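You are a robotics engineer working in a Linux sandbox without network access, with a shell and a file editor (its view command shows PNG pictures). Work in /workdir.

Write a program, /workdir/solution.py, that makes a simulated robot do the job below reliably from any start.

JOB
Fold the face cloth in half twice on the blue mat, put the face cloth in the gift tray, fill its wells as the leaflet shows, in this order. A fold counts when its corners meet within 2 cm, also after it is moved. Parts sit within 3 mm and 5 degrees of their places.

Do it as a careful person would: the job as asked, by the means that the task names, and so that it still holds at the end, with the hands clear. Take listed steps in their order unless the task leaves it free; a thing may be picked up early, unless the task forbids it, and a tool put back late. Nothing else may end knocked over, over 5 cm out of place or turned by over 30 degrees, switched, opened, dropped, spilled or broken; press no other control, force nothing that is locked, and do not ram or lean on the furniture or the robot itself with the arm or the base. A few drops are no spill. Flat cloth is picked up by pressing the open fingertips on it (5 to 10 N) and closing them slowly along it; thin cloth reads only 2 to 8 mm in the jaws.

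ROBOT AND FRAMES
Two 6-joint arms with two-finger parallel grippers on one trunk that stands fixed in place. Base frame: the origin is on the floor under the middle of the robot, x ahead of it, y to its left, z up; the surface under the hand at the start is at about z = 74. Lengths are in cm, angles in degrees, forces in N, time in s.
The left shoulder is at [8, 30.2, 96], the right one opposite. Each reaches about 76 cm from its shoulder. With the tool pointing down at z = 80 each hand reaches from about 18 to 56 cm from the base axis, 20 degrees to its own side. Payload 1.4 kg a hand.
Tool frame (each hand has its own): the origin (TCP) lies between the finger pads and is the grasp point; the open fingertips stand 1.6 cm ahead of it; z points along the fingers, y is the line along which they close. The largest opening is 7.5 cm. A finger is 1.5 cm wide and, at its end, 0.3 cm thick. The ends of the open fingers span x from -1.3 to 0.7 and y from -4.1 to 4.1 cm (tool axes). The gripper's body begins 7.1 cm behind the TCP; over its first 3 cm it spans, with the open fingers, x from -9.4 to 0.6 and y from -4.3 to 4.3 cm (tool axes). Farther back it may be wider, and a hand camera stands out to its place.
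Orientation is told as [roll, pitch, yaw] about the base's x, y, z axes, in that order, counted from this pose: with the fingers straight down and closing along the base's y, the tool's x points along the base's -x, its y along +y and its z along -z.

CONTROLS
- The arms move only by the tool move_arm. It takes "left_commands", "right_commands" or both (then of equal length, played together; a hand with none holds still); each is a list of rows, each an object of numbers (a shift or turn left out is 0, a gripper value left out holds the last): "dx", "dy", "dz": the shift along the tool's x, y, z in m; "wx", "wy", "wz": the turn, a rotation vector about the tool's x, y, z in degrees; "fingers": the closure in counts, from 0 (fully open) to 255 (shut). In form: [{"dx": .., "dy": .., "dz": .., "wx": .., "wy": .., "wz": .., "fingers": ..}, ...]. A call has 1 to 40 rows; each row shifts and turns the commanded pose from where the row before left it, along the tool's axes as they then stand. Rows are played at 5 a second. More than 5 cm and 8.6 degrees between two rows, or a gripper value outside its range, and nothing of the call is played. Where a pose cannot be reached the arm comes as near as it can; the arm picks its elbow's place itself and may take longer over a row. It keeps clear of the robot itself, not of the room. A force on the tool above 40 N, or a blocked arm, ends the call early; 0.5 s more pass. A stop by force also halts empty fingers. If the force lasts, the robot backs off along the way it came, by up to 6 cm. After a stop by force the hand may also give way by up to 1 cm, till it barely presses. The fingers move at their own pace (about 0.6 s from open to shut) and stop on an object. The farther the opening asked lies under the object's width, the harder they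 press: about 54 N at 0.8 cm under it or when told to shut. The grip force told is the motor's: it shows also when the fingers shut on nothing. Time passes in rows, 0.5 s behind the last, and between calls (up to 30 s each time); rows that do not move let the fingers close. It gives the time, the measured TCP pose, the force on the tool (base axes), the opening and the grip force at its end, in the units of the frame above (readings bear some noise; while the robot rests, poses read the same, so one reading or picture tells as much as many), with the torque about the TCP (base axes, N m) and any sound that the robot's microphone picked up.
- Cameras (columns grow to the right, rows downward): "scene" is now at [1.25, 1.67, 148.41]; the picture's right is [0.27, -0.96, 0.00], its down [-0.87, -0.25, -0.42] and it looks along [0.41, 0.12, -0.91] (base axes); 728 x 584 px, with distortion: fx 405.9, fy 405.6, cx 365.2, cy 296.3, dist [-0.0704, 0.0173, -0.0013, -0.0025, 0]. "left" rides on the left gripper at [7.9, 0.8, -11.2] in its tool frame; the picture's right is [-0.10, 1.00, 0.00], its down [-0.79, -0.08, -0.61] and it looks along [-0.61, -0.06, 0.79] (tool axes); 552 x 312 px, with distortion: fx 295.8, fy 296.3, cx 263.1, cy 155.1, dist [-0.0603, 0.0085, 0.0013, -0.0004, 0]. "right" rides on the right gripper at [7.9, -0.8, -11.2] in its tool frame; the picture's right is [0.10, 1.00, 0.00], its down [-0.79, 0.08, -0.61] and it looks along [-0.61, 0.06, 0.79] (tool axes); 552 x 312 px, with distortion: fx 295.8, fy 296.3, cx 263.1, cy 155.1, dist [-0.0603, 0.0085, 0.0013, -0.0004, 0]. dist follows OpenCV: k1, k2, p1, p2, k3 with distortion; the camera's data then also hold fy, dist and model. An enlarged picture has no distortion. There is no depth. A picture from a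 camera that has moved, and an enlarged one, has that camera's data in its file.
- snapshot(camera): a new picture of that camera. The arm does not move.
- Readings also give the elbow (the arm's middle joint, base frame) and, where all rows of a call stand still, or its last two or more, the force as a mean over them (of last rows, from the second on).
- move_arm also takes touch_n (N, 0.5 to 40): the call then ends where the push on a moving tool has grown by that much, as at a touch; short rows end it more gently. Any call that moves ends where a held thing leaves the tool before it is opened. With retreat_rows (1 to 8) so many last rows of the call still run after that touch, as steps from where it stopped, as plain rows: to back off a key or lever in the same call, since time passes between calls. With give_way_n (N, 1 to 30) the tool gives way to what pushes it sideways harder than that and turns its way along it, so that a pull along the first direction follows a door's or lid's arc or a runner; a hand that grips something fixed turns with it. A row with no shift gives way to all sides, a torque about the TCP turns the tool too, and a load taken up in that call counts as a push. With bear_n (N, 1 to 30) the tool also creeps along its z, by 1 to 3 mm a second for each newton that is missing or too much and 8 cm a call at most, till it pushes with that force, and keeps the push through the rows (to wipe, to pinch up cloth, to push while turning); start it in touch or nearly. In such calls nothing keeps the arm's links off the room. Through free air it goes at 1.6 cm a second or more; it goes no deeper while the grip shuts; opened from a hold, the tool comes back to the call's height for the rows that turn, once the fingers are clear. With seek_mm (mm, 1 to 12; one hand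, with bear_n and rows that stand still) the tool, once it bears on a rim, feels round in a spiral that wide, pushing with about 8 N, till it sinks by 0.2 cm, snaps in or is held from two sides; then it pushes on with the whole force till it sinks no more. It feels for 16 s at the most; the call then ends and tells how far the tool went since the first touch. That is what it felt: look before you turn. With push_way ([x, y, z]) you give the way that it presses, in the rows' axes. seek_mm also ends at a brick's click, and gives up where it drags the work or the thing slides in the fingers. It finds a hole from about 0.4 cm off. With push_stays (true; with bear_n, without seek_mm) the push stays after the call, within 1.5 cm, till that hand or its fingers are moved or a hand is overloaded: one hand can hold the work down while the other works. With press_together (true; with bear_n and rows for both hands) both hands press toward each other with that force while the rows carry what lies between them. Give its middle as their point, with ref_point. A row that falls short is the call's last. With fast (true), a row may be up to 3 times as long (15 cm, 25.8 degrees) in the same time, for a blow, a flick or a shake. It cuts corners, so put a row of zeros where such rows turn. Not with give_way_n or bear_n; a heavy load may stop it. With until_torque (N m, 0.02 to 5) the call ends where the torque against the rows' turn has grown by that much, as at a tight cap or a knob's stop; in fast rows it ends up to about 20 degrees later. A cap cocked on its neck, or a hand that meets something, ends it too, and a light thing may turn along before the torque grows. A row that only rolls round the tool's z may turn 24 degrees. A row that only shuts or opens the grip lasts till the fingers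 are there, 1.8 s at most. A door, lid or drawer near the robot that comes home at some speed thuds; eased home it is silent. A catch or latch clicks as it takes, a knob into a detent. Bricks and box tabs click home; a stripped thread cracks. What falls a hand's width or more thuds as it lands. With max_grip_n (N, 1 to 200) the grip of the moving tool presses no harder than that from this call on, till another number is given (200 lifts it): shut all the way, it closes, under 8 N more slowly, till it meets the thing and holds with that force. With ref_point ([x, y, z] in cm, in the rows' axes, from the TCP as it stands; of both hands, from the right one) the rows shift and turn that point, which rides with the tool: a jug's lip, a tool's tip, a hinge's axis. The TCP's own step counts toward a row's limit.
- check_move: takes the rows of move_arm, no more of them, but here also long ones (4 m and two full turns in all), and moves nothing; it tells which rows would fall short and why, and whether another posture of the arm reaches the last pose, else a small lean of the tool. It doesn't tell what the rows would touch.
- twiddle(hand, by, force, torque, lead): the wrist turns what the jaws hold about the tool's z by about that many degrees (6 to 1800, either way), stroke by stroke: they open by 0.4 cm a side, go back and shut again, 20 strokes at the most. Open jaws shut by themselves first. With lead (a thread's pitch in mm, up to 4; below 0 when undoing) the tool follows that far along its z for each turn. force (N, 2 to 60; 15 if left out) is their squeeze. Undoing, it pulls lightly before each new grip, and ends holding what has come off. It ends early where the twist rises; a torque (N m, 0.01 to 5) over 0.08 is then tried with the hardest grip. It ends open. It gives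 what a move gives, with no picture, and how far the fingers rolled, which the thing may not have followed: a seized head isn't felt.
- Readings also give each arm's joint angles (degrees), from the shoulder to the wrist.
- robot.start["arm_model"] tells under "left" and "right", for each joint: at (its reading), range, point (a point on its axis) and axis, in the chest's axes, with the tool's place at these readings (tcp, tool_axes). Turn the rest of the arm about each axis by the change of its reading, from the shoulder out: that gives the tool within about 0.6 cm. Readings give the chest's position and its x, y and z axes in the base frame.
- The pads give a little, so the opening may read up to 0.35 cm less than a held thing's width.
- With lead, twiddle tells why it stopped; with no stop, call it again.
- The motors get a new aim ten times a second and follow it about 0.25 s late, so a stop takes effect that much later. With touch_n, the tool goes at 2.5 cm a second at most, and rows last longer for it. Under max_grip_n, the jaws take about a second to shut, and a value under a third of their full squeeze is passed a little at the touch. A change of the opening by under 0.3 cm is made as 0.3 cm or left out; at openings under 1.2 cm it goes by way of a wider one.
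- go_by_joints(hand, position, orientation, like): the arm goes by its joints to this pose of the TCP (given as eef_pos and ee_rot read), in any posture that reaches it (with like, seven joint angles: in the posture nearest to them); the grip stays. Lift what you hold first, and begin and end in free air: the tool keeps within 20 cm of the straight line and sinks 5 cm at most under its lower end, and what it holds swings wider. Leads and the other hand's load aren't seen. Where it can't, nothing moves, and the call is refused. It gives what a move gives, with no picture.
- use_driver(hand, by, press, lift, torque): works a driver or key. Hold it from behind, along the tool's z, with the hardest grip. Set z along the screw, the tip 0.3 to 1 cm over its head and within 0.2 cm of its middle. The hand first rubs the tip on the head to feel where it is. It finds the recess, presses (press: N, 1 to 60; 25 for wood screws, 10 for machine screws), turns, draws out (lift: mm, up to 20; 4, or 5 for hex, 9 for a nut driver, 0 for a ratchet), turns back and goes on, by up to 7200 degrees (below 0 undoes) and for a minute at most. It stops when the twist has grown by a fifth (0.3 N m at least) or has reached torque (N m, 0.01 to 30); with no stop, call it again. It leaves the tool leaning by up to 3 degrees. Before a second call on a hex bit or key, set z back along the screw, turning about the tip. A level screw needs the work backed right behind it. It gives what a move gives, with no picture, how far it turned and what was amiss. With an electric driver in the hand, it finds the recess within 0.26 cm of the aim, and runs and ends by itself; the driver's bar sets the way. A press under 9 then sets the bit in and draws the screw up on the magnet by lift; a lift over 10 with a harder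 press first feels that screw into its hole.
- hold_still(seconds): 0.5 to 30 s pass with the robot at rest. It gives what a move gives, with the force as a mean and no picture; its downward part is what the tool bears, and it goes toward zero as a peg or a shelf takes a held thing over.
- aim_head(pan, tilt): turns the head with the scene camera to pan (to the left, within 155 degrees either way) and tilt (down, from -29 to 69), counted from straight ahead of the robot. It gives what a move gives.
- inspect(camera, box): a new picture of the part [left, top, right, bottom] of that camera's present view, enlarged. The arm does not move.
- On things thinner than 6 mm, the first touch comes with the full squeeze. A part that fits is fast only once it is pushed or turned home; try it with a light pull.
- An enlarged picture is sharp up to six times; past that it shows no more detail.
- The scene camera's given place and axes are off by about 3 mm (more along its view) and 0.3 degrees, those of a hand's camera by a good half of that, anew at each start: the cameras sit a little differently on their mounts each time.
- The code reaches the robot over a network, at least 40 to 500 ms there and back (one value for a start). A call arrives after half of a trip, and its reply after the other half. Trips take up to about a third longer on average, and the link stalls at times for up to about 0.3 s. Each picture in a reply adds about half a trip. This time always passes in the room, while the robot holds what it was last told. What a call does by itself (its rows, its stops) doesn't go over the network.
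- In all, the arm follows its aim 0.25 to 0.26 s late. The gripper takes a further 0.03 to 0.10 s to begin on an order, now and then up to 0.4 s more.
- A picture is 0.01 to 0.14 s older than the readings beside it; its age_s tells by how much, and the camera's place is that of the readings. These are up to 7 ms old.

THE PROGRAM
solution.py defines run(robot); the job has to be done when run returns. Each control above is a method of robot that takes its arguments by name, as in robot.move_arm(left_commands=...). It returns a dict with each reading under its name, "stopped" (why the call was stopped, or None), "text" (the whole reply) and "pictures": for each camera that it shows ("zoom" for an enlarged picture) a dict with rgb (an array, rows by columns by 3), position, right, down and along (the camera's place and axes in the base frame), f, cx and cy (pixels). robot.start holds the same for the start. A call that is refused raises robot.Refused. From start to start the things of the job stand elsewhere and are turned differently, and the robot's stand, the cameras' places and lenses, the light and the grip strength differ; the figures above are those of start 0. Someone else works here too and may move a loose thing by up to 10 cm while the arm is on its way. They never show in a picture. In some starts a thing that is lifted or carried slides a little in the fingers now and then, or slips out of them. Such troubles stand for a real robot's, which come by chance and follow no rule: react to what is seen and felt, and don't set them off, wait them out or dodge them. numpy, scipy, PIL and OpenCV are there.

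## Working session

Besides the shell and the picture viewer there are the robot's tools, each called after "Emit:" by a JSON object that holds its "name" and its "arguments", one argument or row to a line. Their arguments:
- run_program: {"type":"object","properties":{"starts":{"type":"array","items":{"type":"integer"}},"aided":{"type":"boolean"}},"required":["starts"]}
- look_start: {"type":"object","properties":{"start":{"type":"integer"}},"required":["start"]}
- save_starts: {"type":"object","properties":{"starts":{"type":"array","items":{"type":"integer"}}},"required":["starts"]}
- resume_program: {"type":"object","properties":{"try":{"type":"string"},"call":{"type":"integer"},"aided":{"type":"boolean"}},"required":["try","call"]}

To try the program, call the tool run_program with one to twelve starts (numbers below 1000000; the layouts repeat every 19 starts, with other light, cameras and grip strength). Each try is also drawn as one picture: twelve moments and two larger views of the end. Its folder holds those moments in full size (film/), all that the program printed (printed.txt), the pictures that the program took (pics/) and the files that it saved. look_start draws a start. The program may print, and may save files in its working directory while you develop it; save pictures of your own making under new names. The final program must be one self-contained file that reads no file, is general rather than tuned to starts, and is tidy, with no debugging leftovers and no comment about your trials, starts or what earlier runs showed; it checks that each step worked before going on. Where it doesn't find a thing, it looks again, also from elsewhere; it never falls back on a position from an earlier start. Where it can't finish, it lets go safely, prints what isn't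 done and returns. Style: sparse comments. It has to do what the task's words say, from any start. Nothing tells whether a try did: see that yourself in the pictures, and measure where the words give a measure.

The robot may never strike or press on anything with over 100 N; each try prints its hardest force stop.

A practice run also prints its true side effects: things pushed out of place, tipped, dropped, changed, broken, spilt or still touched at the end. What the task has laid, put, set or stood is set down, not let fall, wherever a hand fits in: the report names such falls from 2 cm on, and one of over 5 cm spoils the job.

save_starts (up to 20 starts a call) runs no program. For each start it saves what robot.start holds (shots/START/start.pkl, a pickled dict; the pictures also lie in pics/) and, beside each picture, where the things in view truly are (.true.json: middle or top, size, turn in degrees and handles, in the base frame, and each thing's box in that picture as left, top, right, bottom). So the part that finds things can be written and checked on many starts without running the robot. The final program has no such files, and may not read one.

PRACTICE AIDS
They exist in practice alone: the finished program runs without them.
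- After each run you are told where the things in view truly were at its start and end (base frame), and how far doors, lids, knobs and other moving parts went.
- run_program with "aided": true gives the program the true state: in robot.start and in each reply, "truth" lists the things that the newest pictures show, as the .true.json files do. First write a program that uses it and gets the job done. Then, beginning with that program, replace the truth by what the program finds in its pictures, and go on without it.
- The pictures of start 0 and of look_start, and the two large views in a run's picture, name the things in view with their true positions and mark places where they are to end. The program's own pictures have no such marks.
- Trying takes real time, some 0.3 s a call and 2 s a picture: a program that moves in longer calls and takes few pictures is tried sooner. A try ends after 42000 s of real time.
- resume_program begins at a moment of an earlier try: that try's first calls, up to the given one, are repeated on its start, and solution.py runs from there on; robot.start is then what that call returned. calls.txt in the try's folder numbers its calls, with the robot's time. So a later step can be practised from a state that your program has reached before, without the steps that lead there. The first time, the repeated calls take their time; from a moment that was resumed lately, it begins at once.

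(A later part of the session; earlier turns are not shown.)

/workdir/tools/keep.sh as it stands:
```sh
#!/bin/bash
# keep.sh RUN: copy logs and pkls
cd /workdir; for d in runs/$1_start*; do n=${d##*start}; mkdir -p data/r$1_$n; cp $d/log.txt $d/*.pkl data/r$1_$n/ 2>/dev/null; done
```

Emit:
{"name": "run_program", "arguments": {
  "starts": [437,438,439,440,441,442,443,444,445,446,447,448],
  "aided": true
}}

```text
start 437: the program ran to its end; ended at 667 s after 354 calls; force stops 0; side effects: none; picture: runs/046_start437/film.png
truly, at the start (base frame, cm): face cloth middle [45.6, 27.1, 76.1], its own corners [[46.9, 34.5, 74.4], [40.1, 27.3, 74.3], [44.8, 13.0, 74.3], [54.4, 34.1, 74.4]], 34% lying open; blue mat top [57.2, 22.0, 74.0], turned 90.0 degrees; gift tray top [37.0, -9.7, 74.5], turned 95.0 degrees; gift tray middle [43.5, -9.1, 75.4], turned -85.0 degrees; bath oil bottle middle [40.7, 49.9, 78.7], turned -36.0 degrees; balm tin middle [43.1, 42.6, 75.4], turned 86.0 degrees; bath fizzer middle [44.4, 63.6, 76.5], turned 33.0 degrees; lilac soap middle [51.5, 64.0, 77.2], turned -8.0 degrees; nail brush middle [48.8, 44.1, 76.2], turned -83.0 degrees; goods board middle [40.9, 57.4, 74.4], turned -93.0 degrees
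truly, at the end (base frame, cm): face cloth middle [37.6, -10.4, 76.4], its own corners [[43.6, -16.9, 77.7], [42.8, -15.7, 74.9], [45.0, -16.0, 75.7], [44.7, -16.4, 76.9]], 23% lying open; blue mat top [57.2, 22.0, 74.0], turned 90.0 degrees; gift tray top [37.1, -9.7, 74.5], turned 95.0 degrees; gift tray middle [43.5, -9.2, 75.4], turned -85.0 degrees; bath oil bottle middle [55.8, -1.9, 78.3], turned -66.0 degrees; balm tin middle [56.3, -7.9, 75.9], turned 44.0 degrees; bath fizzer middle [56.8, -14.1, 76.1], turned 33.0 degrees; lilac soap middle [49.8, -3.7, 76.8], turned -85.0 degrees; nail brush middle [50.5, -13.2, 76.2], turned -85.0 degrees
Trying again, as stopped in row 5 (left hand): the held thing left the tool; the commanded pose is now the measured one.
The cloth is folded and in the tray, and the wells are filled.

start 438: the program ran to its end; ended at 671 s after 417 calls; force stops 0; side effects: none; picture: runs/046_start438/film.png
truly, at the start (base frame, cm): face cloth middle [34.3, 17.5, 76.2], its own corners [[35.4, 25.1, 74.8], [28.9, 17.5, 74.3], [34.0, 3.3, 74.3], [42.2, 24.9, 74.4]], 33% lying open; blue mat top [52.2, 22.0, 74.0], turned 90.0 degrees; gift tray top [28.3, -13.9, 74.5], turned 93.0 degrees; gift tray middle [34.8, -13.6, 75.4], turned -87.0 degrees; bath oil bottle middle [30.9, 39.8, 77.8], turned 45.0 degrees; balm tin middle [29.3, 50.2, 76.3], turned 160.0 degrees; bath fizzer middle [21.6, 63.4, 76.5], turned 139.0 degrees; lilac soap middle [44.6, 64.3, 77.2], turned 126.0 degrees; nail brush middle [42.6, 43.8, 76.4], turned 56.0 degrees; goods board middle [33.0, 55.0, 74.4], turned -90.0 degrees
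truly, at the end (base frame, cm): face cloth middle [28.4, -14.2, 75.7], its own corners [[22.4, -20.2, 76.7], [22.2, -20.0, 74.9], [22.5, -21.6, 75.3], [22.5, -21.6, 76.1]], 27% lying open; blue mat top [52.2, 22.0, 74.0], turned 90.0 degrees; gift tray top [28.4, -13.9, 74.5], turned 94.0 degrees; gift tray middle [34.9, -13.5, 75.4], turned -86.0 degrees; bath oil bottle middle [47.2, -6.4, 78.3], turned -41.0 degrees; balm tin middle [47.7, -12.4, 75.9], turned 128.0 degrees; bath fizzer middle [48.0, -18.9, 76.1], turned 94.0 degrees; lilac soap middle [41.3, -8.3, 76.8], turned 93.0 degrees; nail brush middle [41.9, -17.7, 76.2], turned 94.0 degrees; teal t-shirt middle [37.2, -79.0, 76.2], its own corners (two of the hem, then the upper outer ends) [[32.1, -81.3, 74.3], [37.6, -78.4, 74.2], [40.4, -85.2, 74.1], [32.8, -67.5, 74.1]], the middle of its top edge [41.7, -75.5, 74.2], 22% lying open
Trying again, as the tin is not where it was.
Trying again, as the soap did not go into its well.
The cloth is folded and in the tray, and the wells are filled.

start 439: the program ran to its end; ended at 552 s after 339 calls; force stops 0; side effects: none; picture: runs/046_start439/film.png
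truly, at the start (base frame, cm): face cloth middle [37.6, 26.1, 76.2], its own corners [[39.1, 33.0, 74.3], [32.2, 25.8, 74.3], [38.3, 12.5, 74.8], [45.4, 33.9, 74.4]], 33% lying open; blue mat top [52.2, 32.0, 74.0], turned 90.0 degrees; gift tray top [26.8, 0.9, 74.5], turned 96.0 degrees; gift tray middle [33.3, 1.6, 75.4], turned -84.0 degrees; bath oil bottle middle [38.3, 64.3, 78.7], turned 126.0 degrees; balm tin middle [34.3, 51.0, 75.4], turned 40.0 degrees; bath fizzer middle [30.9, 69.9, 76.5], turned 87.0 degrees; lilac soap middle [42.8, 74.5, 77.2], turned -133.0 degrees; nail brush middle [28.9, 59.2, 76.6], turned 22.0 degrees; goods board middle [33.5, 64.6, 74.4], turned -85.0 degrees
truly, at the end (base frame, cm): face cloth middle [26.6, 0.6, 75.9], its own corners [[33.3, -4.6, 76.7], [33.3, -5.6, 74.8], [34.7, -4.4, 75.1], [33.3, -5.0, 75.9]], 25% lying open; blue mat top [52.2, 32.0, 74.0], turned 90.0 degrees; gift tray top [26.8, 0.9, 74.5], turned 96.0 degrees; gift tray middle [33.3, 1.6, 75.4], turned -84.0 degrees; bath oil bottle middle [45.2, 9.3, 78.3], turned 127.0 degrees; balm tin middle [45.7, 3.2, 75.9], turned -36.0 degrees; bath fizzer middle [46.6, -3.0, 76.1], turned 42.0 degrees; lilac soap middle [39.3, 7.2, 76.8], turned 96.0 degrees; nail brush middle [40.3, -2.2, 76.2], turned -84.0 degrees; teal t-shirt middle [37.2, -69.0, 76.2], its own corners (two of the hem, then the upper outer ends) [[32.1, -71.3, 74.3], [37.6, -68.4, 74.2], [40.4, -75.2, 74.1], [32.8, -57.5, 74.1]], the middle of its top edge [41.7, -65.5, 74.2], 22% lying open
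The cloth is folded and in the tray, and the wells are filled.

start 440: the program ran to its end; ended at 634 s after 448 calls; force stops 0; side effects: none; picture: runs/046_start440/film.png
truly, at the start (base frame, cm): face cloth middle [38.0, 17.7, 76.2], its own corners [[41.5, 24.7, 74.3], [33.3, 19.3, 74.3], [34.2, 3.9, 74.3], [48.1, 21.7, 74.5]], 33% lying open; blue mat top [52.2, 17.0, 74.0], turned 90.0 degrees; gift tray top [31.8, -14.4, 74.5], turned 75.0 degrees; gift tray middle [38.1, -16.0, 75.4], turned -105.0 degrees; bath oil bottle middle [28.8, 32.2, 77.8], turned -138.0 degrees; balm tin middle [24.7, 39.6, 76.0], turned 166.0 degrees; bath fizzer middle [33.1, 61.0, 76.1], turned 176.0 degrees; lilac soap middle [45.6, 55.7, 77.2], turned -45.0 degrees; nail brush middle [37.7, 32.6, 75.7], turned -44.0 degrees; goods board middle [33.0, 50.0, 74.4], turned -90.0 degrees
truly, at the end (base frame, cm): face cloth middle [31.9, -15.2, 75.7], its own corners [[25.1, -19.8, 76.6], [23.6, -18.8, 74.8], [23.1, -19.5, 75.5], [24.0, -20.5, 76.1]], 26% lying open; blue mat top [52.2, 17.0, 74.0], turned 90.0 degrees; gift tray top [31.8, -14.4, 74.5], turned 75.0 degrees; gift tray middle [38.1, -16.0, 75.4], turned -105.0 degrees; bath oil bottle middle [28.8, 32.2, 77.8], turned -138.0 degrees; balm tin middle [20.3, 35.9, 75.4], turned -156.0 degrees; bath fizzer middle [33.1, 61.0, 76.1], turned 176.0 degrees; lilac soap middle [45.6, 55.7, 77.2], turned -45.0 degrees; nail brush middle [37.7, 32.6, 75.7], turned -44.0 degrees
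Trying again, as the fingers did not catch all layers.
Trying again, as the tin is not where it was.
Trying again, as the tin is out of reach.
Trying again, as the tin is out of reach.
Trying again, as the tin is out of reach.
Trying again, as the tin is out of reach.
Trying again, as the tin is out of reach.
Trying again, as the tin is not where it was.
Trying again, as the tin is not where it was.
Trying again, as the tin is not to be seen.
Trying again, as the tin is not where it was.
Trying again, as the tin is not to be seen.
Trying again, as the tin is not to be seen.
Trying again, as the tin is not to be seen.
Stopped, as the tin is not to be seen. Not done: tin into its well, fizzer into its well, bottle into its well, brush into its well, soap into its well.

start 441: the program ran to its end; ended at 592 s after 357 calls; force stops 0; side effects: none; picture: runs/046_start441/film.png
truly, at the start (base frame, cm): face cloth middle [38.9, 7.5, 76.0], its own corners [[41.4, 14.5, 74.3], [33.5, 8.8, 74.3], [36.0, -6.6, 74.3], [49.2, 13.2, 74.4]], 35% lying open; blue mat top [52.2, 12.0, 74.0], turned 90.0 degrees; gift tray top [28.5, -18.9, 74.5], turned 98.0 degrees; gift tray middle [35.0, -18.0, 75.4], turned -82.0 degrees; bath oil bottle middle [27.8, 30.5, 77.8], turned 175.0 degrees; balm tin middle [36.3, 29.6, 75.4], turned -171.0 degrees; bath fizzer middle [40.6, 51.4, 76.5], turned -91.0 degrees; lilac soap middle [27.6, 53.6, 77.2], turned -163.0 degrees; nail brush middle [34.5, 36.7, 76.6], turned 157.0 degrees; goods board middle [35.8, 45.3, 74.4], turned -90.0 degrees
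truly, at the end (base frame, cm): face cloth middle [29.3, -19.9, 76.3], its own corners [[23.0, -26.4, 77.5], [28.4, -27.3, 74.8], [23.9, -27.8, 75.9], [23.5, -27.2, 77.1]], 24% lying open; blue mat top [52.2, 12.0, 74.0], turned 90.0 degrees; gift tray top [28.6, -18.9, 74.5], turned 98.0 degrees; gift tray middle [35.0, -18.0, 75.4], turned -82.0 degrees; bath oil bottle middle [46.7, -10.2, 78.3], turned 55.0 degrees; balm tin middle [47.6, -16.3, 75.9], turned 84.0 degrees; bath fizzer middle [48.3, -22.4, 76.1], turned -46.0 degrees; lilac soap middle [40.8, -12.3, 76.8], turned 98.0 degrees; nail brush middle [42.1, -21.7, 76.2], turned -82.0 degrees
The cloth is folded and in the tray, and the wells are filled.

start 442: the program ran to its end; ended at 572 s after 358 calls; force stops 0; side effects: none; picture: runs/046_start442/film.png
truly, at the start (base frame, cm): face cloth middle [34.0, 16.0, 76.2], its own corners [[36.6, 23.2, 74.4], [28.7, 16.7, 74.3], [31.8, 3.0, 76.2], [44.2, 21.4, 74.4]], 34% lying open; blue mat top [52.2, 22.0, 74.0], turned 90.0 degrees; gift tray top [32.3, -7.3, 74.5], turned 86.0 degrees; gift tray middle [38.8, -7.8, 75.4], turned -94.0 degrees; bath oil bottle middle [24.4, 37.4, 77.8], turned -69.0 degrees; balm tin middle [37.2, 38.7, 75.4], turned -76.0 degrees; bath fizzer middle [20.2, 68.6, 76.1], turned -158.0 degrees; lilac soap middle [41.8, 60.8, 77.2], turned -74.0 degrees; nail brush middle [43.9, 47.4, 76.6], turned 7.0 degrees; goods board middle [33.8, 57.7, 74.4], turned -98.0 degrees
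truly, at the end (base frame, cm): face cloth middle [32.3, -7.6, 76.1], its own corners [[25.9, -13.3, 77.5], [26.1, -13.8, 74.9], [25.4, -14.2, 76.4], [25.8, -13.4, 76.9]], 25% lying open; blue mat top [52.2, 22.0, 74.0], turned 90.0 degrees; gift tray top [32.3, -7.3, 74.5], turned 86.0 degrees; gift tray middle [38.8, -7.8, 75.4], turned -94.0 degrees; bath oil bottle middle [51.9, -2.4, 78.3], turned -168.0 degrees; balm tin middle [51.5, -8.5, 75.9], turned -151.0 degrees; bath fizzer middle [50.9, -14.7, 76.1], turned -114.0 degrees; lilac soap middle [45.8, -3.4, 76.8], turned 86.0 degrees; nail brush middle [45.1, -12.8, 76.2], turned -93.0 degrees; teal t-shirt middle [37.2, -79.0, 76.2], its own corners (two of the hem, then the upper outer ends) [[32.1, -81.3, 74.3], [37.6, -78.4, 74.2], [40.4, -85.2, 74.1], [32.8, -67.5, 74.1]], the middle of its top edge [41.7, -75.5, 74.2], 22% lying open
Trying again, as the fingers did not catch all layers.
The cloth is folded and in the tray, and the wells are filled.

start 443: the program ran to its end; ended at 583 s after 359 calls; force stops 0; side effects: none; picture: runs/046_start443/film.png
truly, at the start (base frame, cm): face cloth middle [38.9, 13.5, 76.2], its own corners [[39.0, 21.3, 74.7], [33.6, 13.0, 74.3], [41.7, -0.3, 74.3], [46.5, 21.3, 74.5]], 33% lying open; blue mat top [52.2, 12.0, 74.0], turned 90.0 degrees; gift tray top [30.9, -19.9, 74.5], turned 79.0 degrees; gift tray middle [37.2, -21.2, 75.4], turned -101.0 degrees; bath oil bottle middle [32.7, 29.2, 77.8], turned 142.0 degrees; balm tin middle [43.2, 27.7, 75.4], turned -120.0 degrees; bath fizzer middle [25.2, 49.8, 76.5], turned -57.0 degrees; lilac soap middle [39.6, 54.0, 77.2], turned -158.0 degrees; nail brush middle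 [43.1, 45.7, 76.6], turned 8.0 degrees; goods board middle [37.8, 46.6, 74.4], turned -83.0 degrees; gift set leaflet middle [73.3, 14.4, 87.3], turned -87.0 degrees
truly, at the end (base frame, cm): face cloth middle [30.9, -19.4, 76.0], its own corners [[22.9, -22.6, 75.9], [26.9, -26.1, 74.8], [23.0, -23.5, 74.9], [23.2, -25.0, 75.8]], 25% lying open; blue mat top [52.2, 12.0, 74.0], turned 90.0 degrees; gift tray top [30.8, -19.8, 74.5], turned 79.0 degrees; gift tray middle [37.2, -21.1, 75.4], turned -101.0 degrees; bath oil bottle middle [51.0, -17.4, 78.3], turned 82.0 degrees; balm tin middle [49.7, -23.4, 75.9], turned -119.0 degrees; bath fizzer middle [48.5, -29.5, 76.1], turned -27.0 degrees; lilac soap middle [44.7, -17.7, 76.8], turned 78.0 degrees; nail brush middle [42.8, -26.9, 76.2], turned 79.0 degrees
The cloth is folded and in the tray, and the wells are filled.

start 444: the program ran to its end; ended at 759 s after 361 calls; force stops 0; side effects: none; picture: runs/046_start444/film.png
truly, at the start (base frame, cm): face cloth middle [35.1, 10.2, 76.2], its own corners [[35.1, 17.6, 74.3], [30.1, 9.0, 74.3], [39.6, -3.3, 74.3], [41.7, 18.8, 74.4]], 33% lying open; blue mat top [52.2, 17.0, 74.0], turned 90.0 degrees; gift tray top [29.7, -16.2, 74.5], turned 91.0 degrees; gift tray middle [36.2, -16.1, 75.4], turned -89.0 degrees; bath oil bottle middle [37.1, 46.6, 78.7], turned 50.0 degrees; balm tin middle [39.7, 32.8, 75.4], turned -127.0 degrees; bath fizzer middle [46.6, 59.9, 76.1], turned 124.0 degrees; lilac soap middle [38.8, 58.1, 77.2], turned -35.0 degrees; nail brush middle [29.2, 39.3, 76.4], turned 116.0 degrees; goods board middle [35.3, 49.9, 74.4], turned -94.0 degrees
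truly, at the end (base frame, cm): face cloth middle [29.4, -16.2, 75.9], its own corners [[23.4, -22.3, 76.3], [22.6, -20.6, 74.8], [23.4, -23.2, 75.0], [23.3, -23.4, 75.5]], 25% lying open; blue mat top [52.2, 17.0, 74.0], turned 90.0 degrees; gift tray top [29.9, -16.2, 74.5], turned 91.0 degrees; gift tray middle [36.4, -16.1, 75.4], turned -89.0 degrees; bath oil bottle middle [49.1, -9.6, 78.3], turned 5.0 degrees; balm tin middle [49.1, -15.9, 75.9], turned -154.0 degrees; bath fizzer middle [49.1, -21.9, 76.1], turned 120.0 degrees; lilac soap middle [43.0, -11.3, 76.8], turned -88.0 degrees; nail brush middle [43.0, -20.7, 76.2], turned 91.0 degrees
Trying again, as stopped in row 13 (left hand): the held thing left the tool; the commanded pose is now the measured one.
The cloth is folded and in the tray, and the wells are filled.

start 445: the program ran to its end; ended at 647 s after 392 calls; force stops 0; side effects: none; picture: runs/046_start445/film.png
truly, at the start (base frame, cm): face cloth middle [34.2, 9.8, 76.2], its own corners [[36.8, 16.9, 74.8], [28.9, 10.5, 74.3], [31.7, -4.2, 74.3], [43.5, 15.4, 74.4]], 33% lying open; blue mat top [52.2, 12.0, 74.0], turned 90.0 degrees; gift tray top [32.2, -21.6, 74.5], turned 91.0 degrees; gift tray middle [38.7, -21.5, 75.4], turned -89.0 degrees; bath oil bottle middle [42.5, 29.4, 77.8], turned 71.0 degrees; balm tin middle [32.7, 27.6, 75.4], turned 137.0 degrees; bath fizzer middle [20.2, 55.8, 76.2], turned -132.0 degrees; lilac soap middle [43.4, 55.9, 77.0], turned -76.0 degrees; nail brush middle [24.9, 33.7, 76.3], turned -118.0 degrees; goods board middle [34.1, 45.4, 74.4], turned -91.0 degrees
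truly, at the end (base frame, cm): face cloth middle [31.9, -22.1, 75.7], its own corners [[25.5, -27.9, 76.6], [25.5, -28.0, 74.8], [25.8, -29.3, 75.4], [25.4, -29.1, 76.1]], 26% lying open; blue mat top [52.2, 12.0, 74.0], turned 90.0 degrees; gift tray top [32.2, -21.6, 74.5], turned 91.0 degrees; gift tray middle [38.7, -21.5, 75.4], turned -89.0 degrees; bath oil bottle middle [51.4, -15.0, 78.3], turned 27.0 degrees; balm tin middle [51.5, -21.0, 75.9], turned 79.0 degrees; bath fizzer middle [51.5, -27.2, 76.1], turned -84.0 degrees; lilac soap middle [45.3, -16.5, 76.8], turned -89.0 degrees; nail brush middle [45.4, -25.9, 76.2], turned -89.0 degrees
Trying again, as the fizzer is not where it was.
The cloth is folded and in the tray, and the wells are filled.

start 446: the program ran to its end; ended at 570 s after 344 calls; force stops 0; side effects: none; picture: runs/046_start446/film.png
truly, at the start (base frame, cm): face cloth middle [39.0, 22.8, 76.0], its own corners [[40.0, 30.3, 74.4], [33.3, 22.9, 74.3], [39.5, 8.5, 74.3], [47.5, 30.5, 74.4]], 35% lying open; blue mat top [52.2, 27.0, 74.0], turned 90.0 degrees; gift tray top [29.3, -0.3, 74.5], turned 70.0 degrees; gift tray middle [35.4, -2.5, 75.4], turned -110.0 degrees; bath oil bottle middle [41.9, 60.7, 78.7], turned 41.0 degrees; balm tin middle [44.7, 43.9, 75.4], turned -49.0 degrees; bath fizzer middle [18.1, 61.1, 76.1], turned 58.0 degrees; lilac soap middle [29.8, 70.7, 77.0], turned 80.0 degrees; nail brush middle [31.8, 53.6, 76.6], turned 55.0 degrees; goods board middle [33.0, 60.0, 74.4], turned -90.0 degrees
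truly, at the end (base frame, cm): face cloth middle [29.2, 0.2, 75.9], its own corners [[25.8, 7.9, 76.7], [26.8, 8.5, 74.8], [25.2, 8.8, 75.4], [25.1, 8.3, 75.9]], 26% lying open; blue mat top [52.2, 27.0, 74.0], turned 90.0 degrees; gift tray top [29.3, -0.3, 74.5], turned 70.0 degrees; gift tray middle [35.4, -2.5, 75.4], turned -110.0 degrees; bath oil bottle middle [49.6, -1.0, 78.3], turned 12.0 degrees; balm tin middle [47.4, -6.7, 75.9], turned -93.0 degrees; bath fizzer middle [45.3, -12.7, 76.1], turned 45.0 degrees; lilac soap middle [43.3, -0.2, 76.8], turned -110.0 degrees; nail brush middle [40.1, -9.1, 76.2], turned -109.0 degrees; teal t-shirt middle [37.2, -74.0, 76.2], its own corners (two of the hem, then the upper outer ends) [[32.2, -76.3, 74.3], [37.6, -73.4, 74.2], [40.5, -80.2, 74.1], [32.8, -62.5, 74.1]], the middle of its top edge [41.7, -70.5, 74.2], 22% lying open
Trying again, as the fingers did not catch all layers.
Trying again, as the fizzer is not where it was.
The cloth is folded and in the tray, and the wells are filled.

start 447: the program ran to its end; ended at 861 s after 524 calls; force stops 0; side effects: none; picture: runs/046_start447/film.png
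truly, at the start (base frame, cm): face cloth middle [41.5, 27.1, 76.3], its own corners [[46.2, 32.1, 74.3], [37.1, 29.1, 74.3], [36.1, 14.2, 74.3], [51.7, 30.0, 74.4]], 31% lying open; blue mat top [62.2, 27.0, 74.0], turned 90.0 degrees; gift tray top [40.9, -1.0, 74.5], turned 73.0 degrees; gift tray middle [47.1, -3.0, 75.4], turned -107.0 degrees; bath oil bottle middle [43.0, 58.2, 78.7], turned -131.0 degrees; balm tin middle [35.7, 51.4, 76.3], turned -60.0 degrees; bath fizzer middle [42.0, 64.5, 76.5], turned 114.0 degrees; lilac soap middle [49.2, 65.7, 77.2], turned 178.0 degrees; nail brush middle [44.5, 48.4, 76.4], turned 105.0 degrees; goods board middle [43.5, 59.6, 74.4], turned -91.0 degrees
truly, at the end (base frame, cm): face cloth middle [40.5, -0.9, 75.9], its own corners [[32.4, -4.1, 76.5], [32.8, -4.2, 74.8], [32.9, -6.0, 75.1], [32.4, -5.4, 75.8]], 26% lying open; blue mat top [62.2, 27.0, 74.0], turned 90.0 degrees; gift tray top [40.7, -0.9, 74.5], turned 73.0 degrees; gift tray middle [47.0, -2.7, 75.4], turned -107.0 degrees; bath oil bottle middle [61.0, -0.3, 78.3], turned -144.0 degrees; balm tin middle [59.4, -6.3, 75.9], turned -91.0 degrees; bath fizzer middle [57.4, -12.2, 76.1], turned 23.0 degrees; lilac soap middle [54.8, -0.1, 76.8], turned 73.0 degrees; nail brush middle [52.0, -9.0, 76.2], turned 72.0 degrees; teal t-shirt middle [47.2, -74.0, 76.2], its own corners (two of the hem, then the upper outer ends) [[42.2, -76.3, 74.3], [47.6, -73.4, 74.2], [50.5, -80.2, 74.1], [42.8, -62.5, 74.1]], the middle of its top edge [51.7, -70.5, 74.2], 22% lying open
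Trying again, as the fizzer is not where it was.
Trying again, as the bottle did not go into its well.
The cloth is folded and in the tray, and the wells are filled.

start 448: the program ran to its end; ended at 663 s after 358 calls; force stops 0; side effects: none; picture: runs/046_start448/film.png
truly, at the start (base frame, cm): face cloth middle [38.2, 19.2, 76.2], its own corners [[37.5, 26.8, 74.3], [33.0, 17.9, 74.3], [42.8, 5.7, 74.3], [44.3, 28.2, 74.5]], 33% lying open; blue mat top [52.2, 17.0, 74.0], turned 90.0 degrees; gift tray top [26.0, -17.0, 74.5], turned 88.0 degrees; gift tray middle [32.5, -17.3, 75.4], turned -92.0 degrees; bath oil bottle middle [44.3, 44.1, 78.7], turned -103.0 degrees; balm tin middle [29.5, 42.0, 76.3], turned 19.0 degrees; bath fizzer middle [22.0, 57.6, 76.5], turned 40.0 degrees; lilac soap middle [44.4, 57.4, 77.2], turned 151.0 degrees; nail brush middle [44.8, 32.7, 75.7], turned 145.0 degrees; goods board middle [32.6, 49.1, 74.4], turned -88.0 degrees
truly, at the end (base frame, cm): face cloth middle [25.2, -16.0, 76.4], its own corners [[32.3, -22.7, 76.5], [21.5, -17.3, 74.8], [33.7, -23.3, 74.8], [33.8, -23.0, 75.4]], 27% lying open; blue mat top [52.2, 17.0, 74.0], turned 90.0 degrees; gift tray top [26.1, -17.1, 74.5], turned 88.0 degrees; gift tray middle [32.6, -17.4, 75.4], turned -92.0 degrees; bath oil bottle middle [45.7, -11.7, 78.3], turned -148.0 degrees; balm tin middle [45.5, -17.8, 75.9], turned -86.0 degrees; bath fizzer middle [44.9, -24.0, 76.1], turned 84.0 degrees; lilac soap middle [39.5, -12.8, 76.8], turned 87.0 degrees; nail brush middle [39.1, -22.3, 76.2], turned 88.0 degrees
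Trying again, as the brush is not where it was.
The cloth is folded and in the tray, and the wells are filled.
```

```bash
cd /workdir; tools/keep.sh 046; python3 tools/t76.py 046; python3 tools/t132.py 046
```

```text
046_437  1 one [ 0.5  1.4 -0.   1.6] mat [0.1 1.3 0.5 1.3 0.5 0.4] 1.4 d [-0.6  0.9 -1.2  0.4 -1.8  0.3] 2.2  left 2 15 held 1.14 140
046_438  1 one [ 0.2  1.  -0.4  1. ] mat [-0.   1.   0.1  0.9  0.3 -0.5] 1.6 d [0.4 0.5 0.3 0.6 0.  0.7] 1.6  left 0 0 held 1.25 48
046_439  1 one [0.4 1.  0.1 1.8] mat [ 0.2  1.2 -0.1 -0.2  0.1 -0.6] 1.7 d [0.9 0.4 0.7 0.3 0.9 0.7] 1.8  left 2 0 held 1.30 141
046_440  1 one [-0.2  1.1 -1.3  1.1] mat [-0.3  1.   0.8  1.7  1.7  0.3] 2.1 d [-0.  -0.2  0.1 -0.1 -0.   0.2] 2.0  right 0 0 held 1.43 30
046_441  1 one [ 0.1  0.9 -0.1  1.3] mat [-0.2  0.9 -0.4  0.4 -0.1 -0.2] 1.1 d [-4.4 -1.  -4.4 -1.2 -5.1 -1.4] 5.5  right 0 0 held 1.22 53
046_442  1 one [-0.2  0.8 -0.   2. ] mat [-0.5  0.9  0.   0.   0.  -0.2] 1.2 d [-0.2 -0.4 -0.3 -0.4 -0.2 -0.3] 1.0  right 0 15 held 1.29 41
046_443  1 one [0.3 0.9 0.1 0.6] mat [-0.2  0.8  0.4  2.2 -0.3 -0.5] 2.8 d [-4.2 -2.7 -4.2 -2.7 -4.3 -2.3] 5.4  right 0 0 held 1.24 34
046_444  1 one [ 0.   0.7 -0.3  0.7] mat [-0.3  0.8  0.   0.8  0.7 -0.8] 1.9 d [1.1 1.8 0.7 2.  0.1 2.5] 2.9  right 0 0 held 1.23 45
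046_445  1 one [ 0.4  1.1 -0.4  1.2] mat [ 0.1  1.2 -0.2  1.2 -0.  -0.1] 1.3 d [ 0.1  0.1  0.  -0.1  0.   0. ] 1.4  right 0 0 held 1.36 47
046_446  1 one [0.6 1.  0.2 1.3] mat [-0.1  0.9  0.4  1.   0.  -0.3] 1.4 d [0.4 0.8 0.2 0.5 0.9 1. ] 1.7  left 0 0 held 1.27 295
046_447  1 one [0.6 1.2 0.2 1.5] mat [ 0.3  1.2 -0.1  1.  -0.1 -0.2] 1.5 d [ 0.3  0.5  0.1  0.4 -0.3  0.3] 1.9  left 0 0 held 1.29 28
046_448  1 one [ 0.1  0.8 -0.   0.8] mat [-0.4  0.8  0.4  1.   0.5 -0.9] 1.9 d [-5.  11.7 -5.4 11.5 -5.3 11.9] 13.6  right 0 15 held 1.22 132
one [ 0.24  1.   -0.15  1.25] [0.27 0.19 0.39 0.41]
mat [-0.11  1.    0.15  0.94  0.27 -0.3 ] [0.24 0.17 0.32 0.64 0.51 0.39]
d [-0.94  1.02 -1.14  0.94 -1.26  1.14] [2.13 3.4  2.13 3.35 2.22 3.43]
now [0.65 0.57 2.11]
static lead, moving lead, aside, end shift, end run [-0.39  0.17  0.02 -0.62  0.12] [0.62 0.52 2.1 ]
046_437 l z 76.7 Fz12  o1.27 dh [ 0.1 -0.1] c1 [-5.9  0.5  0.4] closed [-0.5  0.4  0.0] [-0.2  0.2  0.4] [ 0.5 -0.2  2.4] hang z [-4.0 -2.0  0.8  2.4]
046_438 l z 76.4 Fz14  o1.29 dh [-0.2 -0.1] c1 [-5.9 -0.4  0.4] closed [-0.7  0.1  0.1] [-0.2  0.1  1.4] [-0.1  0.1  1.3] hang z [-3.9 -0.4  0.6  1.1]
046_439 l z 76.6 Fz13  o1.43 dh [ 0.4 -0.1] c1 [-5.9  0.7  0.4] closed [ 0.4  0.1  1.3] [ 1.1 -1.0  1.9] [ 1.2 -0.3  2.1] hang z [-1.5  0.3  1.3  2.3]
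046_440 r z 76.6 Fz13  o1.20 dh [-0.1  0.4] c1 [-4.9  0.0  0.3] closed [-0.7  0.3  0.1] [-0.5  0.1  0.4] [ 0.1  0.1  1.1] hang z 
046_440 r z 76.6 Fz12  o1.46 dh [-0.2 -0.2] c1 [-5.4 -0.5  0.4] closed [ 0.1  0.9  1.8] [-0.0  0.1  2.2] [ 0.5 -0.5  1.6] hang z [-4.1 -2.6 -2.4 -1.3]
046_441 r z 76.6 Fz13  o1.26 dh [-0.3  0.2] c1 [-5.6  0.6  0.3] closed [-0.7  0.6  0.6] [-0.1  0.3  1.2] [-0.0 -0.1  1.5] hang z [-7.5 -4.0 -2.1 -1.5]
046_442 l z 76.7 Fz12  o1.22 dh [-0.1 -0.1] c1 [-5.3  0.4  0.3] closed [-0.7 -0.3  0.8] [-0.1 -0.4  1.2] [ 0.3 -0.6  1.8] hang z 
046_442 r z 76.7 Fz14  o1.33 dh [ 0.4 -0.0] c1 [-5.5 -0.1  0.3] closed [ 0.4  0.8  1.0] [ 0.9  0.2  2.2] [ 0.8  0.1  1.6] hang z [-4.0 -2.6 -1.5 -1.0]
046_443 r z 77.1 Fz13  o1.30 dh [-0.2  0.3] c1 [-5.3  0.7  0.4] closed [-0.4 -1.6 -0.1] [-0.3 -0.7  0.8] [ 0.1 -0.2  0.1] hang z [-5.7 -3.9 -1.7 -2.6]
046_444 r z 76.8 Fz13  o1.29 dh [-0.2  0.1] c1 [-6.5  0.1  0.3] closed [-0.8  0.3  0.0] [-0.6 -0.2  0.2] [-0.2 -0.8  1.4] hang z [-6.7 -5.0 -2.6 -1.4]
046_445 r z 76.9 Fz13  o1.40 dh [-0.2  0.1] c1 [-6.1 -0.4  0.4] closed [-0.6  0.1  0.2] [-0.3 -0.4  1.0] [-0.1 -0.6  1.4] hang z [-5.6 -4.5 -2.8 -2.1]
046_446 l z 76.5 Fz14  o1.19 dh [ 0.4 -0.3] c1 [-6.0 -0.3  0.4] closed [-0.1 -0.2  0.1] [ 0.5 -0.1  0.9] [ 0.8 -0.3  2.1] hang z 
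046_446 l z 76.4 Fz12  o1.41 dh [-0.2 -0.3] c1 [-5.6 -0.5  0.4] closed [-0.6 -0.1  1.5] [-0.2  0.1  2.2] [ 0.1 -0.1  1.6] hang z [-1.3  0.1  0.5  1.2]
046_447 l z 76.3 Fz13  o1.35 dh [-0.1 -0.2] c1 [-4.9 -0.3  0.4] closed [-0.7  0.6  0.1] [-0.2 -1.0  0.9] [ 0.0 -0.8  1.3] hang z [-3.6 -1.0  0.0  1.0]
046_448 r z 77.0 Fz14  o1.29 dh [ 0.4 -0.1] c1 [-5.0 -0.7  0.4] closed [-0.1  0.4 -0.1] [ 0.4  0.1  0.6] [ 1.0 -0.1  1.9] hang z [-18.1  -1.6  -1.1   1.2]
```

```bash
cd /workdir; python3 tools/t132.py 045; cat tools/t132.py
```

```text
045_418 r z 76.9 Fz11  o1.39 dh [ 0.4  0.1] c1 [-4.5  0.9  0.3] closed [-0.1 -0.3  0.4] [ 0.5 -0.1  1.9] [ 0.5  0.1  1.3] hang z [-4.6 -2.9 -2.0 -1.3]
045_419 l z 76.5 Fz10  o1.43 dh [-0.6  0.1] c1 [-4.7  1.5  0.4] closed [-0.6 -1.5  0.1] [-0.6 -0.9  0.6] [-0.3 -0.0  1.6] hang z [-2.6 -1.0  1.0  1.1]
045_421 r z 76.7 Fz9  o1.35 dh [-0.1  0.1] c1 [-5.1  1.0  0.3] closed [-0.5 -0.5  0.7] [ 0.1  0.1  2.0] [ 0.2 -0.2  1.5] hang z [-4.2 -2.9 -2.0 -1.4]
045_422 r z 76.9 Fz10  o1.41 dh [-0.2  0.1] c1 [-5.2  0.8  0.3] closed [-0.6 -0.4  0.2] [-0.2 -0.9  1.3] [ 0.2 -0.7  1.4] hang z [-4.8 -3.4 -2.4 -1.5]
045_424 r z 76.6 Fz9  o1.31 dh [-0.1  0.1] c1 [-5.2  0.3  0.3] closed [-0.6 -0.6  0.8] [ 0.1  0.6  1.9] [ 0.4  0.5  1.4] hang z [-4.1 -2.4 -1.4 -1.1]
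045_426 r z 76.8 Fz10  o2.69 dh [-0.1  0.1] c1 [-5.4  0.5  0.4] closed [-0.2 -1.4 -0.1] [ 0.3 -1.2  1.7] [-0.0 -0.9  0.8] hang z [-4.4 -2.6 -2.3 -1.5]
045_429 r z 77.0 Fz11  o1.46 dh [-0.1  0.2] c1 [-4.9  0.7  0.4] closed [-0.1 -2.1 -0.1] [-0.2 -0.8  0.9] [ 0.1  0.1  1.2] hang z [-5.6 -3.6 -1.9 -1.8]
045_431 r z 76.5 Fz11  o0.91 dh [ 0.1  0.9] c1 [-6.5  0.8  0.4] closed [-0.2 -1.5  0.0] [ 0.0 -1.8  0.0] [-0.1  0.5 -0.1] hang z 
045_431 r z 76.5 Fz10  o1.22 dh [-0.0  0.8] c1 [-6.5  0.4  0.4] closed [-0.3 -0.4  0.0] [-0.1  0.3  1.3] [ 0.1  0.1  0.8] hang z [-18.0  -2.9  -2.7  -2.4]
045_432 r z 77.4 Fz11  o1.37 dh [-0.2  0.3] c1 [-4.9  1.0  0.3] closed [-0.3 -1.9  0.1] [-0.1 -1.3  0.8] [-0.1  0.6  0.1] hang z [-4.2 -4.3 -3.3 -2.0]
045_434 l z 76.1 Fz10  o1.30 dh [-0.0 -0.1] c1 [-5.7  0.9  0.4] closed [-0.2 -1.2 -0.1] [-0.2 -0.8  0.7] [ 0.3 -0.3  1.3] hang z [-2.4 -0.2  1.2  1.8]
045_435 l z 76.7 Fz10  o1.30 dh [ 0.4 -0.3] c1 [-5.4  0.9  0.4] closed [-0.2 -0.9  0.0] [ 0.5 -1.5  0.2] [ 0.7 -0.6  1.9] hang z [-3.1 -1.2  0.7  1.7]
045_436 l z 76.3 Fz10  o1.38 dh [-0.2  0.2] c1 [-5.1  0.3  0.3] closed [-0.1 -1.6  0.0] [-0.1 -0.9  1.2] [ 0.1  0.2  1.4] hang z [-2.7 -0.6  0.2  0.7]
"""ridge transfer, stage by stage: corners (along the diagonal, across, z) relative to the hand"""
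import sys,re,glob,pickle,numpy as np
np.set_printoptions(precision=1,suppress=True,linewidth=250,floatmode='fixed',sign=' ')
C=lambda l:np.array(eval(re.search(r'\[\[[-\d.,\[\]]+\]\]',l)[0]))
P=lambda l:np.array(re.search(r' [lr]\[([-\d. ]+)\] e',l)[1].split(),float)
for r in sorted(sum((glob.glob('/workdir/data/r%s*'%n) for n in sys.argv[1:]),[])):
    L=open(r+'/log.txt').read().split('\n')
    st={}
    with open(r+'/state.pkl','rb') as f:
        while True:
            try: st.update(pickle.load(f))
            except EOFError: break
    _,ahead,side=list(st.values())[0]
    i=[k for k,l in enumerate(L) if '== fold_twice' in l][0]
    order=np.argsort(C(L[i])[:,2]);a=np.radians(ahead+45*side);M=np.array([[np.cos(a),np.sin(a),0],[-np.sin(a),np.cos(a),0],[0,0,1]])
    for k,l in enumerate(L):
        if k>i and 'max_grip_n bear_n' in l and re.search(r' (10|11)r',l):
            p0=P(L[k-1]);o=np.r_[p0[:2],74]
            rows=[x for x in L[k:k+6] if '[[' in x and ' e[' in x]
            hang=[x for x in rows if P(x)[2]>88]
            print(r[-7:],re.search(r' [lr]\[',l)[0][1],'z %.1f'%p0[2],re.search(r'Fz\S+',L[k-1])[0],re.search(r' o\d\.\d+',l)[0],'dh',(M@(P(l)-p0))[:2],'c1',M@(C(L[k-1])[order[0]]-o),'closed',*[M@x for x in (C(l)-C(L[k-1]))[order[[0,1,3]]]],'hang z',(C(hang[0])[order,2]-P(hang[0])[2]) if hang else '')
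```

```bash
cd /workdir; ls data/r046_448/; awk '/== fold_twice/{f=1} f{print} /== to_tray/{exit}' data/r046_448/log.txt | cut -c1-230
```

```text
g001_pick.pkl
g002_pick.pkl
g003_feel.pkl
g005_feel.pkl
g007_seat.pkl
g008_seat.pkl
g009_pick.pkl
g010_pick.pkl
g011_feel.pkl
g012_pick.pkl
g013_pick.pkl
g014_feel.pkl
g016_feel.pkl
g018_seat.pkl
g019_seat.pkl
g020_pick.pkl
g021_pick.pkl
g022_feel.pkl
g024_feel.pkl
g026_seat.pkl
g027_seat.pkl
g028_pick.pkl
g029_pick.pkl
g030_pick.pkl
g031_feel.pkl
g033_feel.pkl
g035_seat.pkl
g036_seat.pkl
g037_pick.pkl
g038_pick.pkl
g039_feel.pkl
g041_feel.pkl
g043_seat.pkl
g044_seat.pkl
g045_seat.pkl
g046_seat.pkl
g047_seat.pkl
g048_seat.pkl
g049_seat.pkl
g050_seat.pkl
g051_seat.pkl
g052_seat.pkl
log.txt
state.pkl
 214/ 971 == fold_twice [[27.9,-0.2,77.1],[27.4,-1.1,74.3],[27.0,-1.9,75.1],[27.8,-2.1,76.1]] o0.27 t77.1 1 1-0(-0.5 -0.9) 2-1(-0.4 -0.8) 3-0(-0.1 -1.9) 3-2(0.8 -0.2) max 1.9
 214/ 973     wood Tray [ 32.5 -17.7  -2.5] 1.00
 214/ 975     wood Board [ 32.5  48.4 -88.3] 0.80
 214/ 978 > quad
 214/ 985 < quad [[27.3 -2.3] [40.8 -1.9] [39.5 11.7] [26.7 11.7]]
 221/ 990    1r  r[ 26.  -43.7  98.2] e[3 1 2] Fz1 o7.51 [[27.9,-0.2,77.1],[27.4,-1.1,74.3],[27.0,-1.9,75.1],[27.8,-2.1,76.1]] o0.27 t77.1
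 225/ 998    18r  r[30.4  2.8 80.5] e[-3  0 -1] Fz0 o7.51 [[27.9,-0.2,77.1],[27.4,-1.1,74.3],[27.0,-1.9,75.1],[27.8,-2.1,76.1]] o0.27 t77.1
 225/ 998 > unmoved
 225/1000 < unmoved True
 225/1000 > tray_moved
 225/1003     wood Tray [ 32.5 -17.7  -2.5] 0.00
 225/1009     wood Tray [ 37.5  -4.5 -87.7] 0.18
 225/1009 < tray_moved False
 225/1009 > pinch
 229/1012    1r  r[30.5  2.8 77.9] e[-2  0  0] Fz4 o7.51 [[27.8,-0.3,77.0],[27.4,-1.1,74.3],[27.0,-1.9,75.2],[27.8,-2.0,76.2]] o0.27 t77.0
 230/1017    1r  r[30.6  2.7 77.8] e[-1 -1 -1] Fz1 o7.51 [[28.0,-0.4,76.9],[27.5,-1.2,74.3],[27.2,-2.0,75.3],[28.0,-2.1,76.2]] o0.27 t77.0
 231/1022    1r  r[30.7  2.8 78.1] e[0 0 2] Fz2 o7.51 [[28.0,-0.3,77.0],[27.6,-1.2,74.3],[27.2,-2.0,75.3],[28.0,-2.1,76.2]] o0.27 t77.0
 232/1028    1r  r[30.6  2.8 77.8] e[ 0  0 -1] Fz1 o7.51 [[28.0,-0.4,76.8],[27.6,-1.2,74.3],[27.2,-2.0,75.3],[28.1,-2.1,76.2]] o0.27 t77.0
 234/1045    7r bear_n  r[30.7  2.8 77.4] e[0 0 0] Fz5 o7.51 [[28.0,-0.5,76.5],[27.6,-1.2,74.3],[27.2,-2.0,75.3],[28.1,-2.0,76.2]] o0.27 t77.0
 236/1060    7r bear_n  r[30.6  2.8 77. ] e[0 0 0] Fz14 o7.47 [[28.1,-0.5,76.4],[27.6,-1.2,74.4],[27.3,-2.0,75.3],[28.2,-2.0,76.4]] o0.27 t76.9
 241/1101    10r max_grip_n bear_n  r[31.  3. 77.] e[0 0 0] Fz15 o1.29 [[28.9,0.1,78.3],[27.2,-1.0,74.3],[27.5,-1.6,75.9],[28.6,-1.6,76.4]] o0.20 t78.3
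 242/1113    1r  r[31.1  3.  77.8] e[ 1 -1 -7] Fz-1 o1.26 [[28.9,0.0,78.9],[26.8,-0.6,74.3],[28.1,-2.0,76.3],[28.6,-1.8,76.9]] o0.20 t78.9
 242/1113 < pinch True
 245/1140    12r  r[35.2  8.  92.4] e[ 1 -1 -8] Fz-2 o1.26 [[32.9,5.3,93.6],[31.3,10.3,74.3],[32.3,3.2,90.8],[32.6,3.4,91.3]] o0.15 t93.6
 246/1146    1r  r[35.1  8.1 93.1] e[ 0  0 -1] Fz2 o1.26 [[32.8,5.3,94.1],[31.7,10.5,74.3],[32.2,3.2,91.4],[32.5,3.4,91.9]] o0.15 t94.1
 250/1179    15r  r[ 23.5 -14.9  93.8] e[-3  2  0] Fz0 o1.22 [[26.5,-17.1,94.1],[19.7,-14.5,74.8],[27.6,-18.9,91.9],[27.8,-18.2,92.7]] o0.15 t94.9
 250/1179 > tray_moved
 250/1183     wood Tray [ 32.5 -17.7  -2.5] 0.71
 250/1183 < tray_moved False
 254/1208    13r  r[ 28.2 -20.3  79.3] e[-4 -1  2] Fz-0 o1.22 [[31.4,-22.5,79.7],[21.2,-17.1,74.8],[32.4,-24.2,77.4],[32.6,-23.5,78.3]] o0.21 t80.7
 254/1208 > tray_moved
 254/1213     wood Tray [ 32.5 -17.7  -2.6] 0.96
 254/1213 < tray_moved False
 254/1213 ## over right 0 15 held 1.22 132
 255/1220    1r  r[ 28.1 -20.3  79.3] e[-4 -1  2] Fz-1 o1.22 [[31.3,-22.5,79.7],[21.2,-17.1,74.8],[32.4,-24.2,77.4],[32.6,-23.5,78.3]] o0.21 t80.7
 256/1226    1r  r[ 28.4 -20.2  79.2] e[-1  0  0] Fz1 o1.22 [[31.6,-22.3,79.6],[21.3,-17.2,74.8],[32.7,-24.0,77.3],[32.9,-23.3,78.2]] o0.21 t80.6
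 257/1236    2r  r[ 28.4 -20.1  77.6] e[-1  1  0] Fz4 o1.22 [[31.7,-22.3,78.1],[21.4,-17.2,74.8],[32.8,-24.0,76.1],[32.9,-23.4,76.7]] o0.21 t80.2
 259/1252    5r bear_n  r[ 28.4 -20.1  77.6] e[0 0 0] Fz4 o1.22 [[31.7,-22.3,77.9],[21.4,-17.2,74.8],[32.8,-24.0,76.1],[32.9,-23.4,76.6]] o0.21 t80.1
 262/1275    8r bear_n  r[ 28.6 -20.1  77.1] e[0 0 0] Fz6 o7.47 [[32.1,-22.2,76.6],[21.5,-17.2,74.8],[33.7,-23.2,74.8],[33.8,-22.7,75.6]] o0.27 t80.0
 264/1283    4r  r[ 28.6 -20.1  84.5] e[ 1  1 -2] Fz-2 o7.51 [[32.2,-22.6,76.5],[21.5,-17.2,74.8],[33.7,-23.3,74.8],[33.7,-22.9,75.4]] o0.27 t79.9
 264/1283 > back_off
 265/1285    1r  r[ 28.6 -20.1  84.5] e[0 0 0] Fz-1 o4.00 [[32.2,-22.6,76.5],[21.5,-17.2,74.8],[33.7,-23.3,74.8],[33.7,-22.9,75.4]] o0.27 t79.9
 266/1286    1r  r[ 28.7 -20.1  86.1] e[1 0 1] Fz-1 o4.00 [[32.2,-22.6,76.5],[21.5,-17.2,74.8],[33.7,-23.3,74.8],[33.7,-22.9,75.4]] o0.27 t79.9
 272/1294    24r  r[ 25.8 -43.8  98. ] e[1 0 0] Fz-2 o4.00 [[32.2,-22.6,76.5],[21.5,-17.2,74.8],[33.7,-23.3,74.8],[33.7,-22.9,75.4]] o0.27 t79.9
 272/1297 == to_tray [[32.2,-22.6,76.5],[21.5,-17.2,74.8],[33.7,-23.3,74.8],[33.7,-22.9,75.4]] o0.27 t79.9 1 1-0(-10.2 6.3) 3-0(1.5 -0.4) 3-2(0.0 0.4) max 12.0
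```

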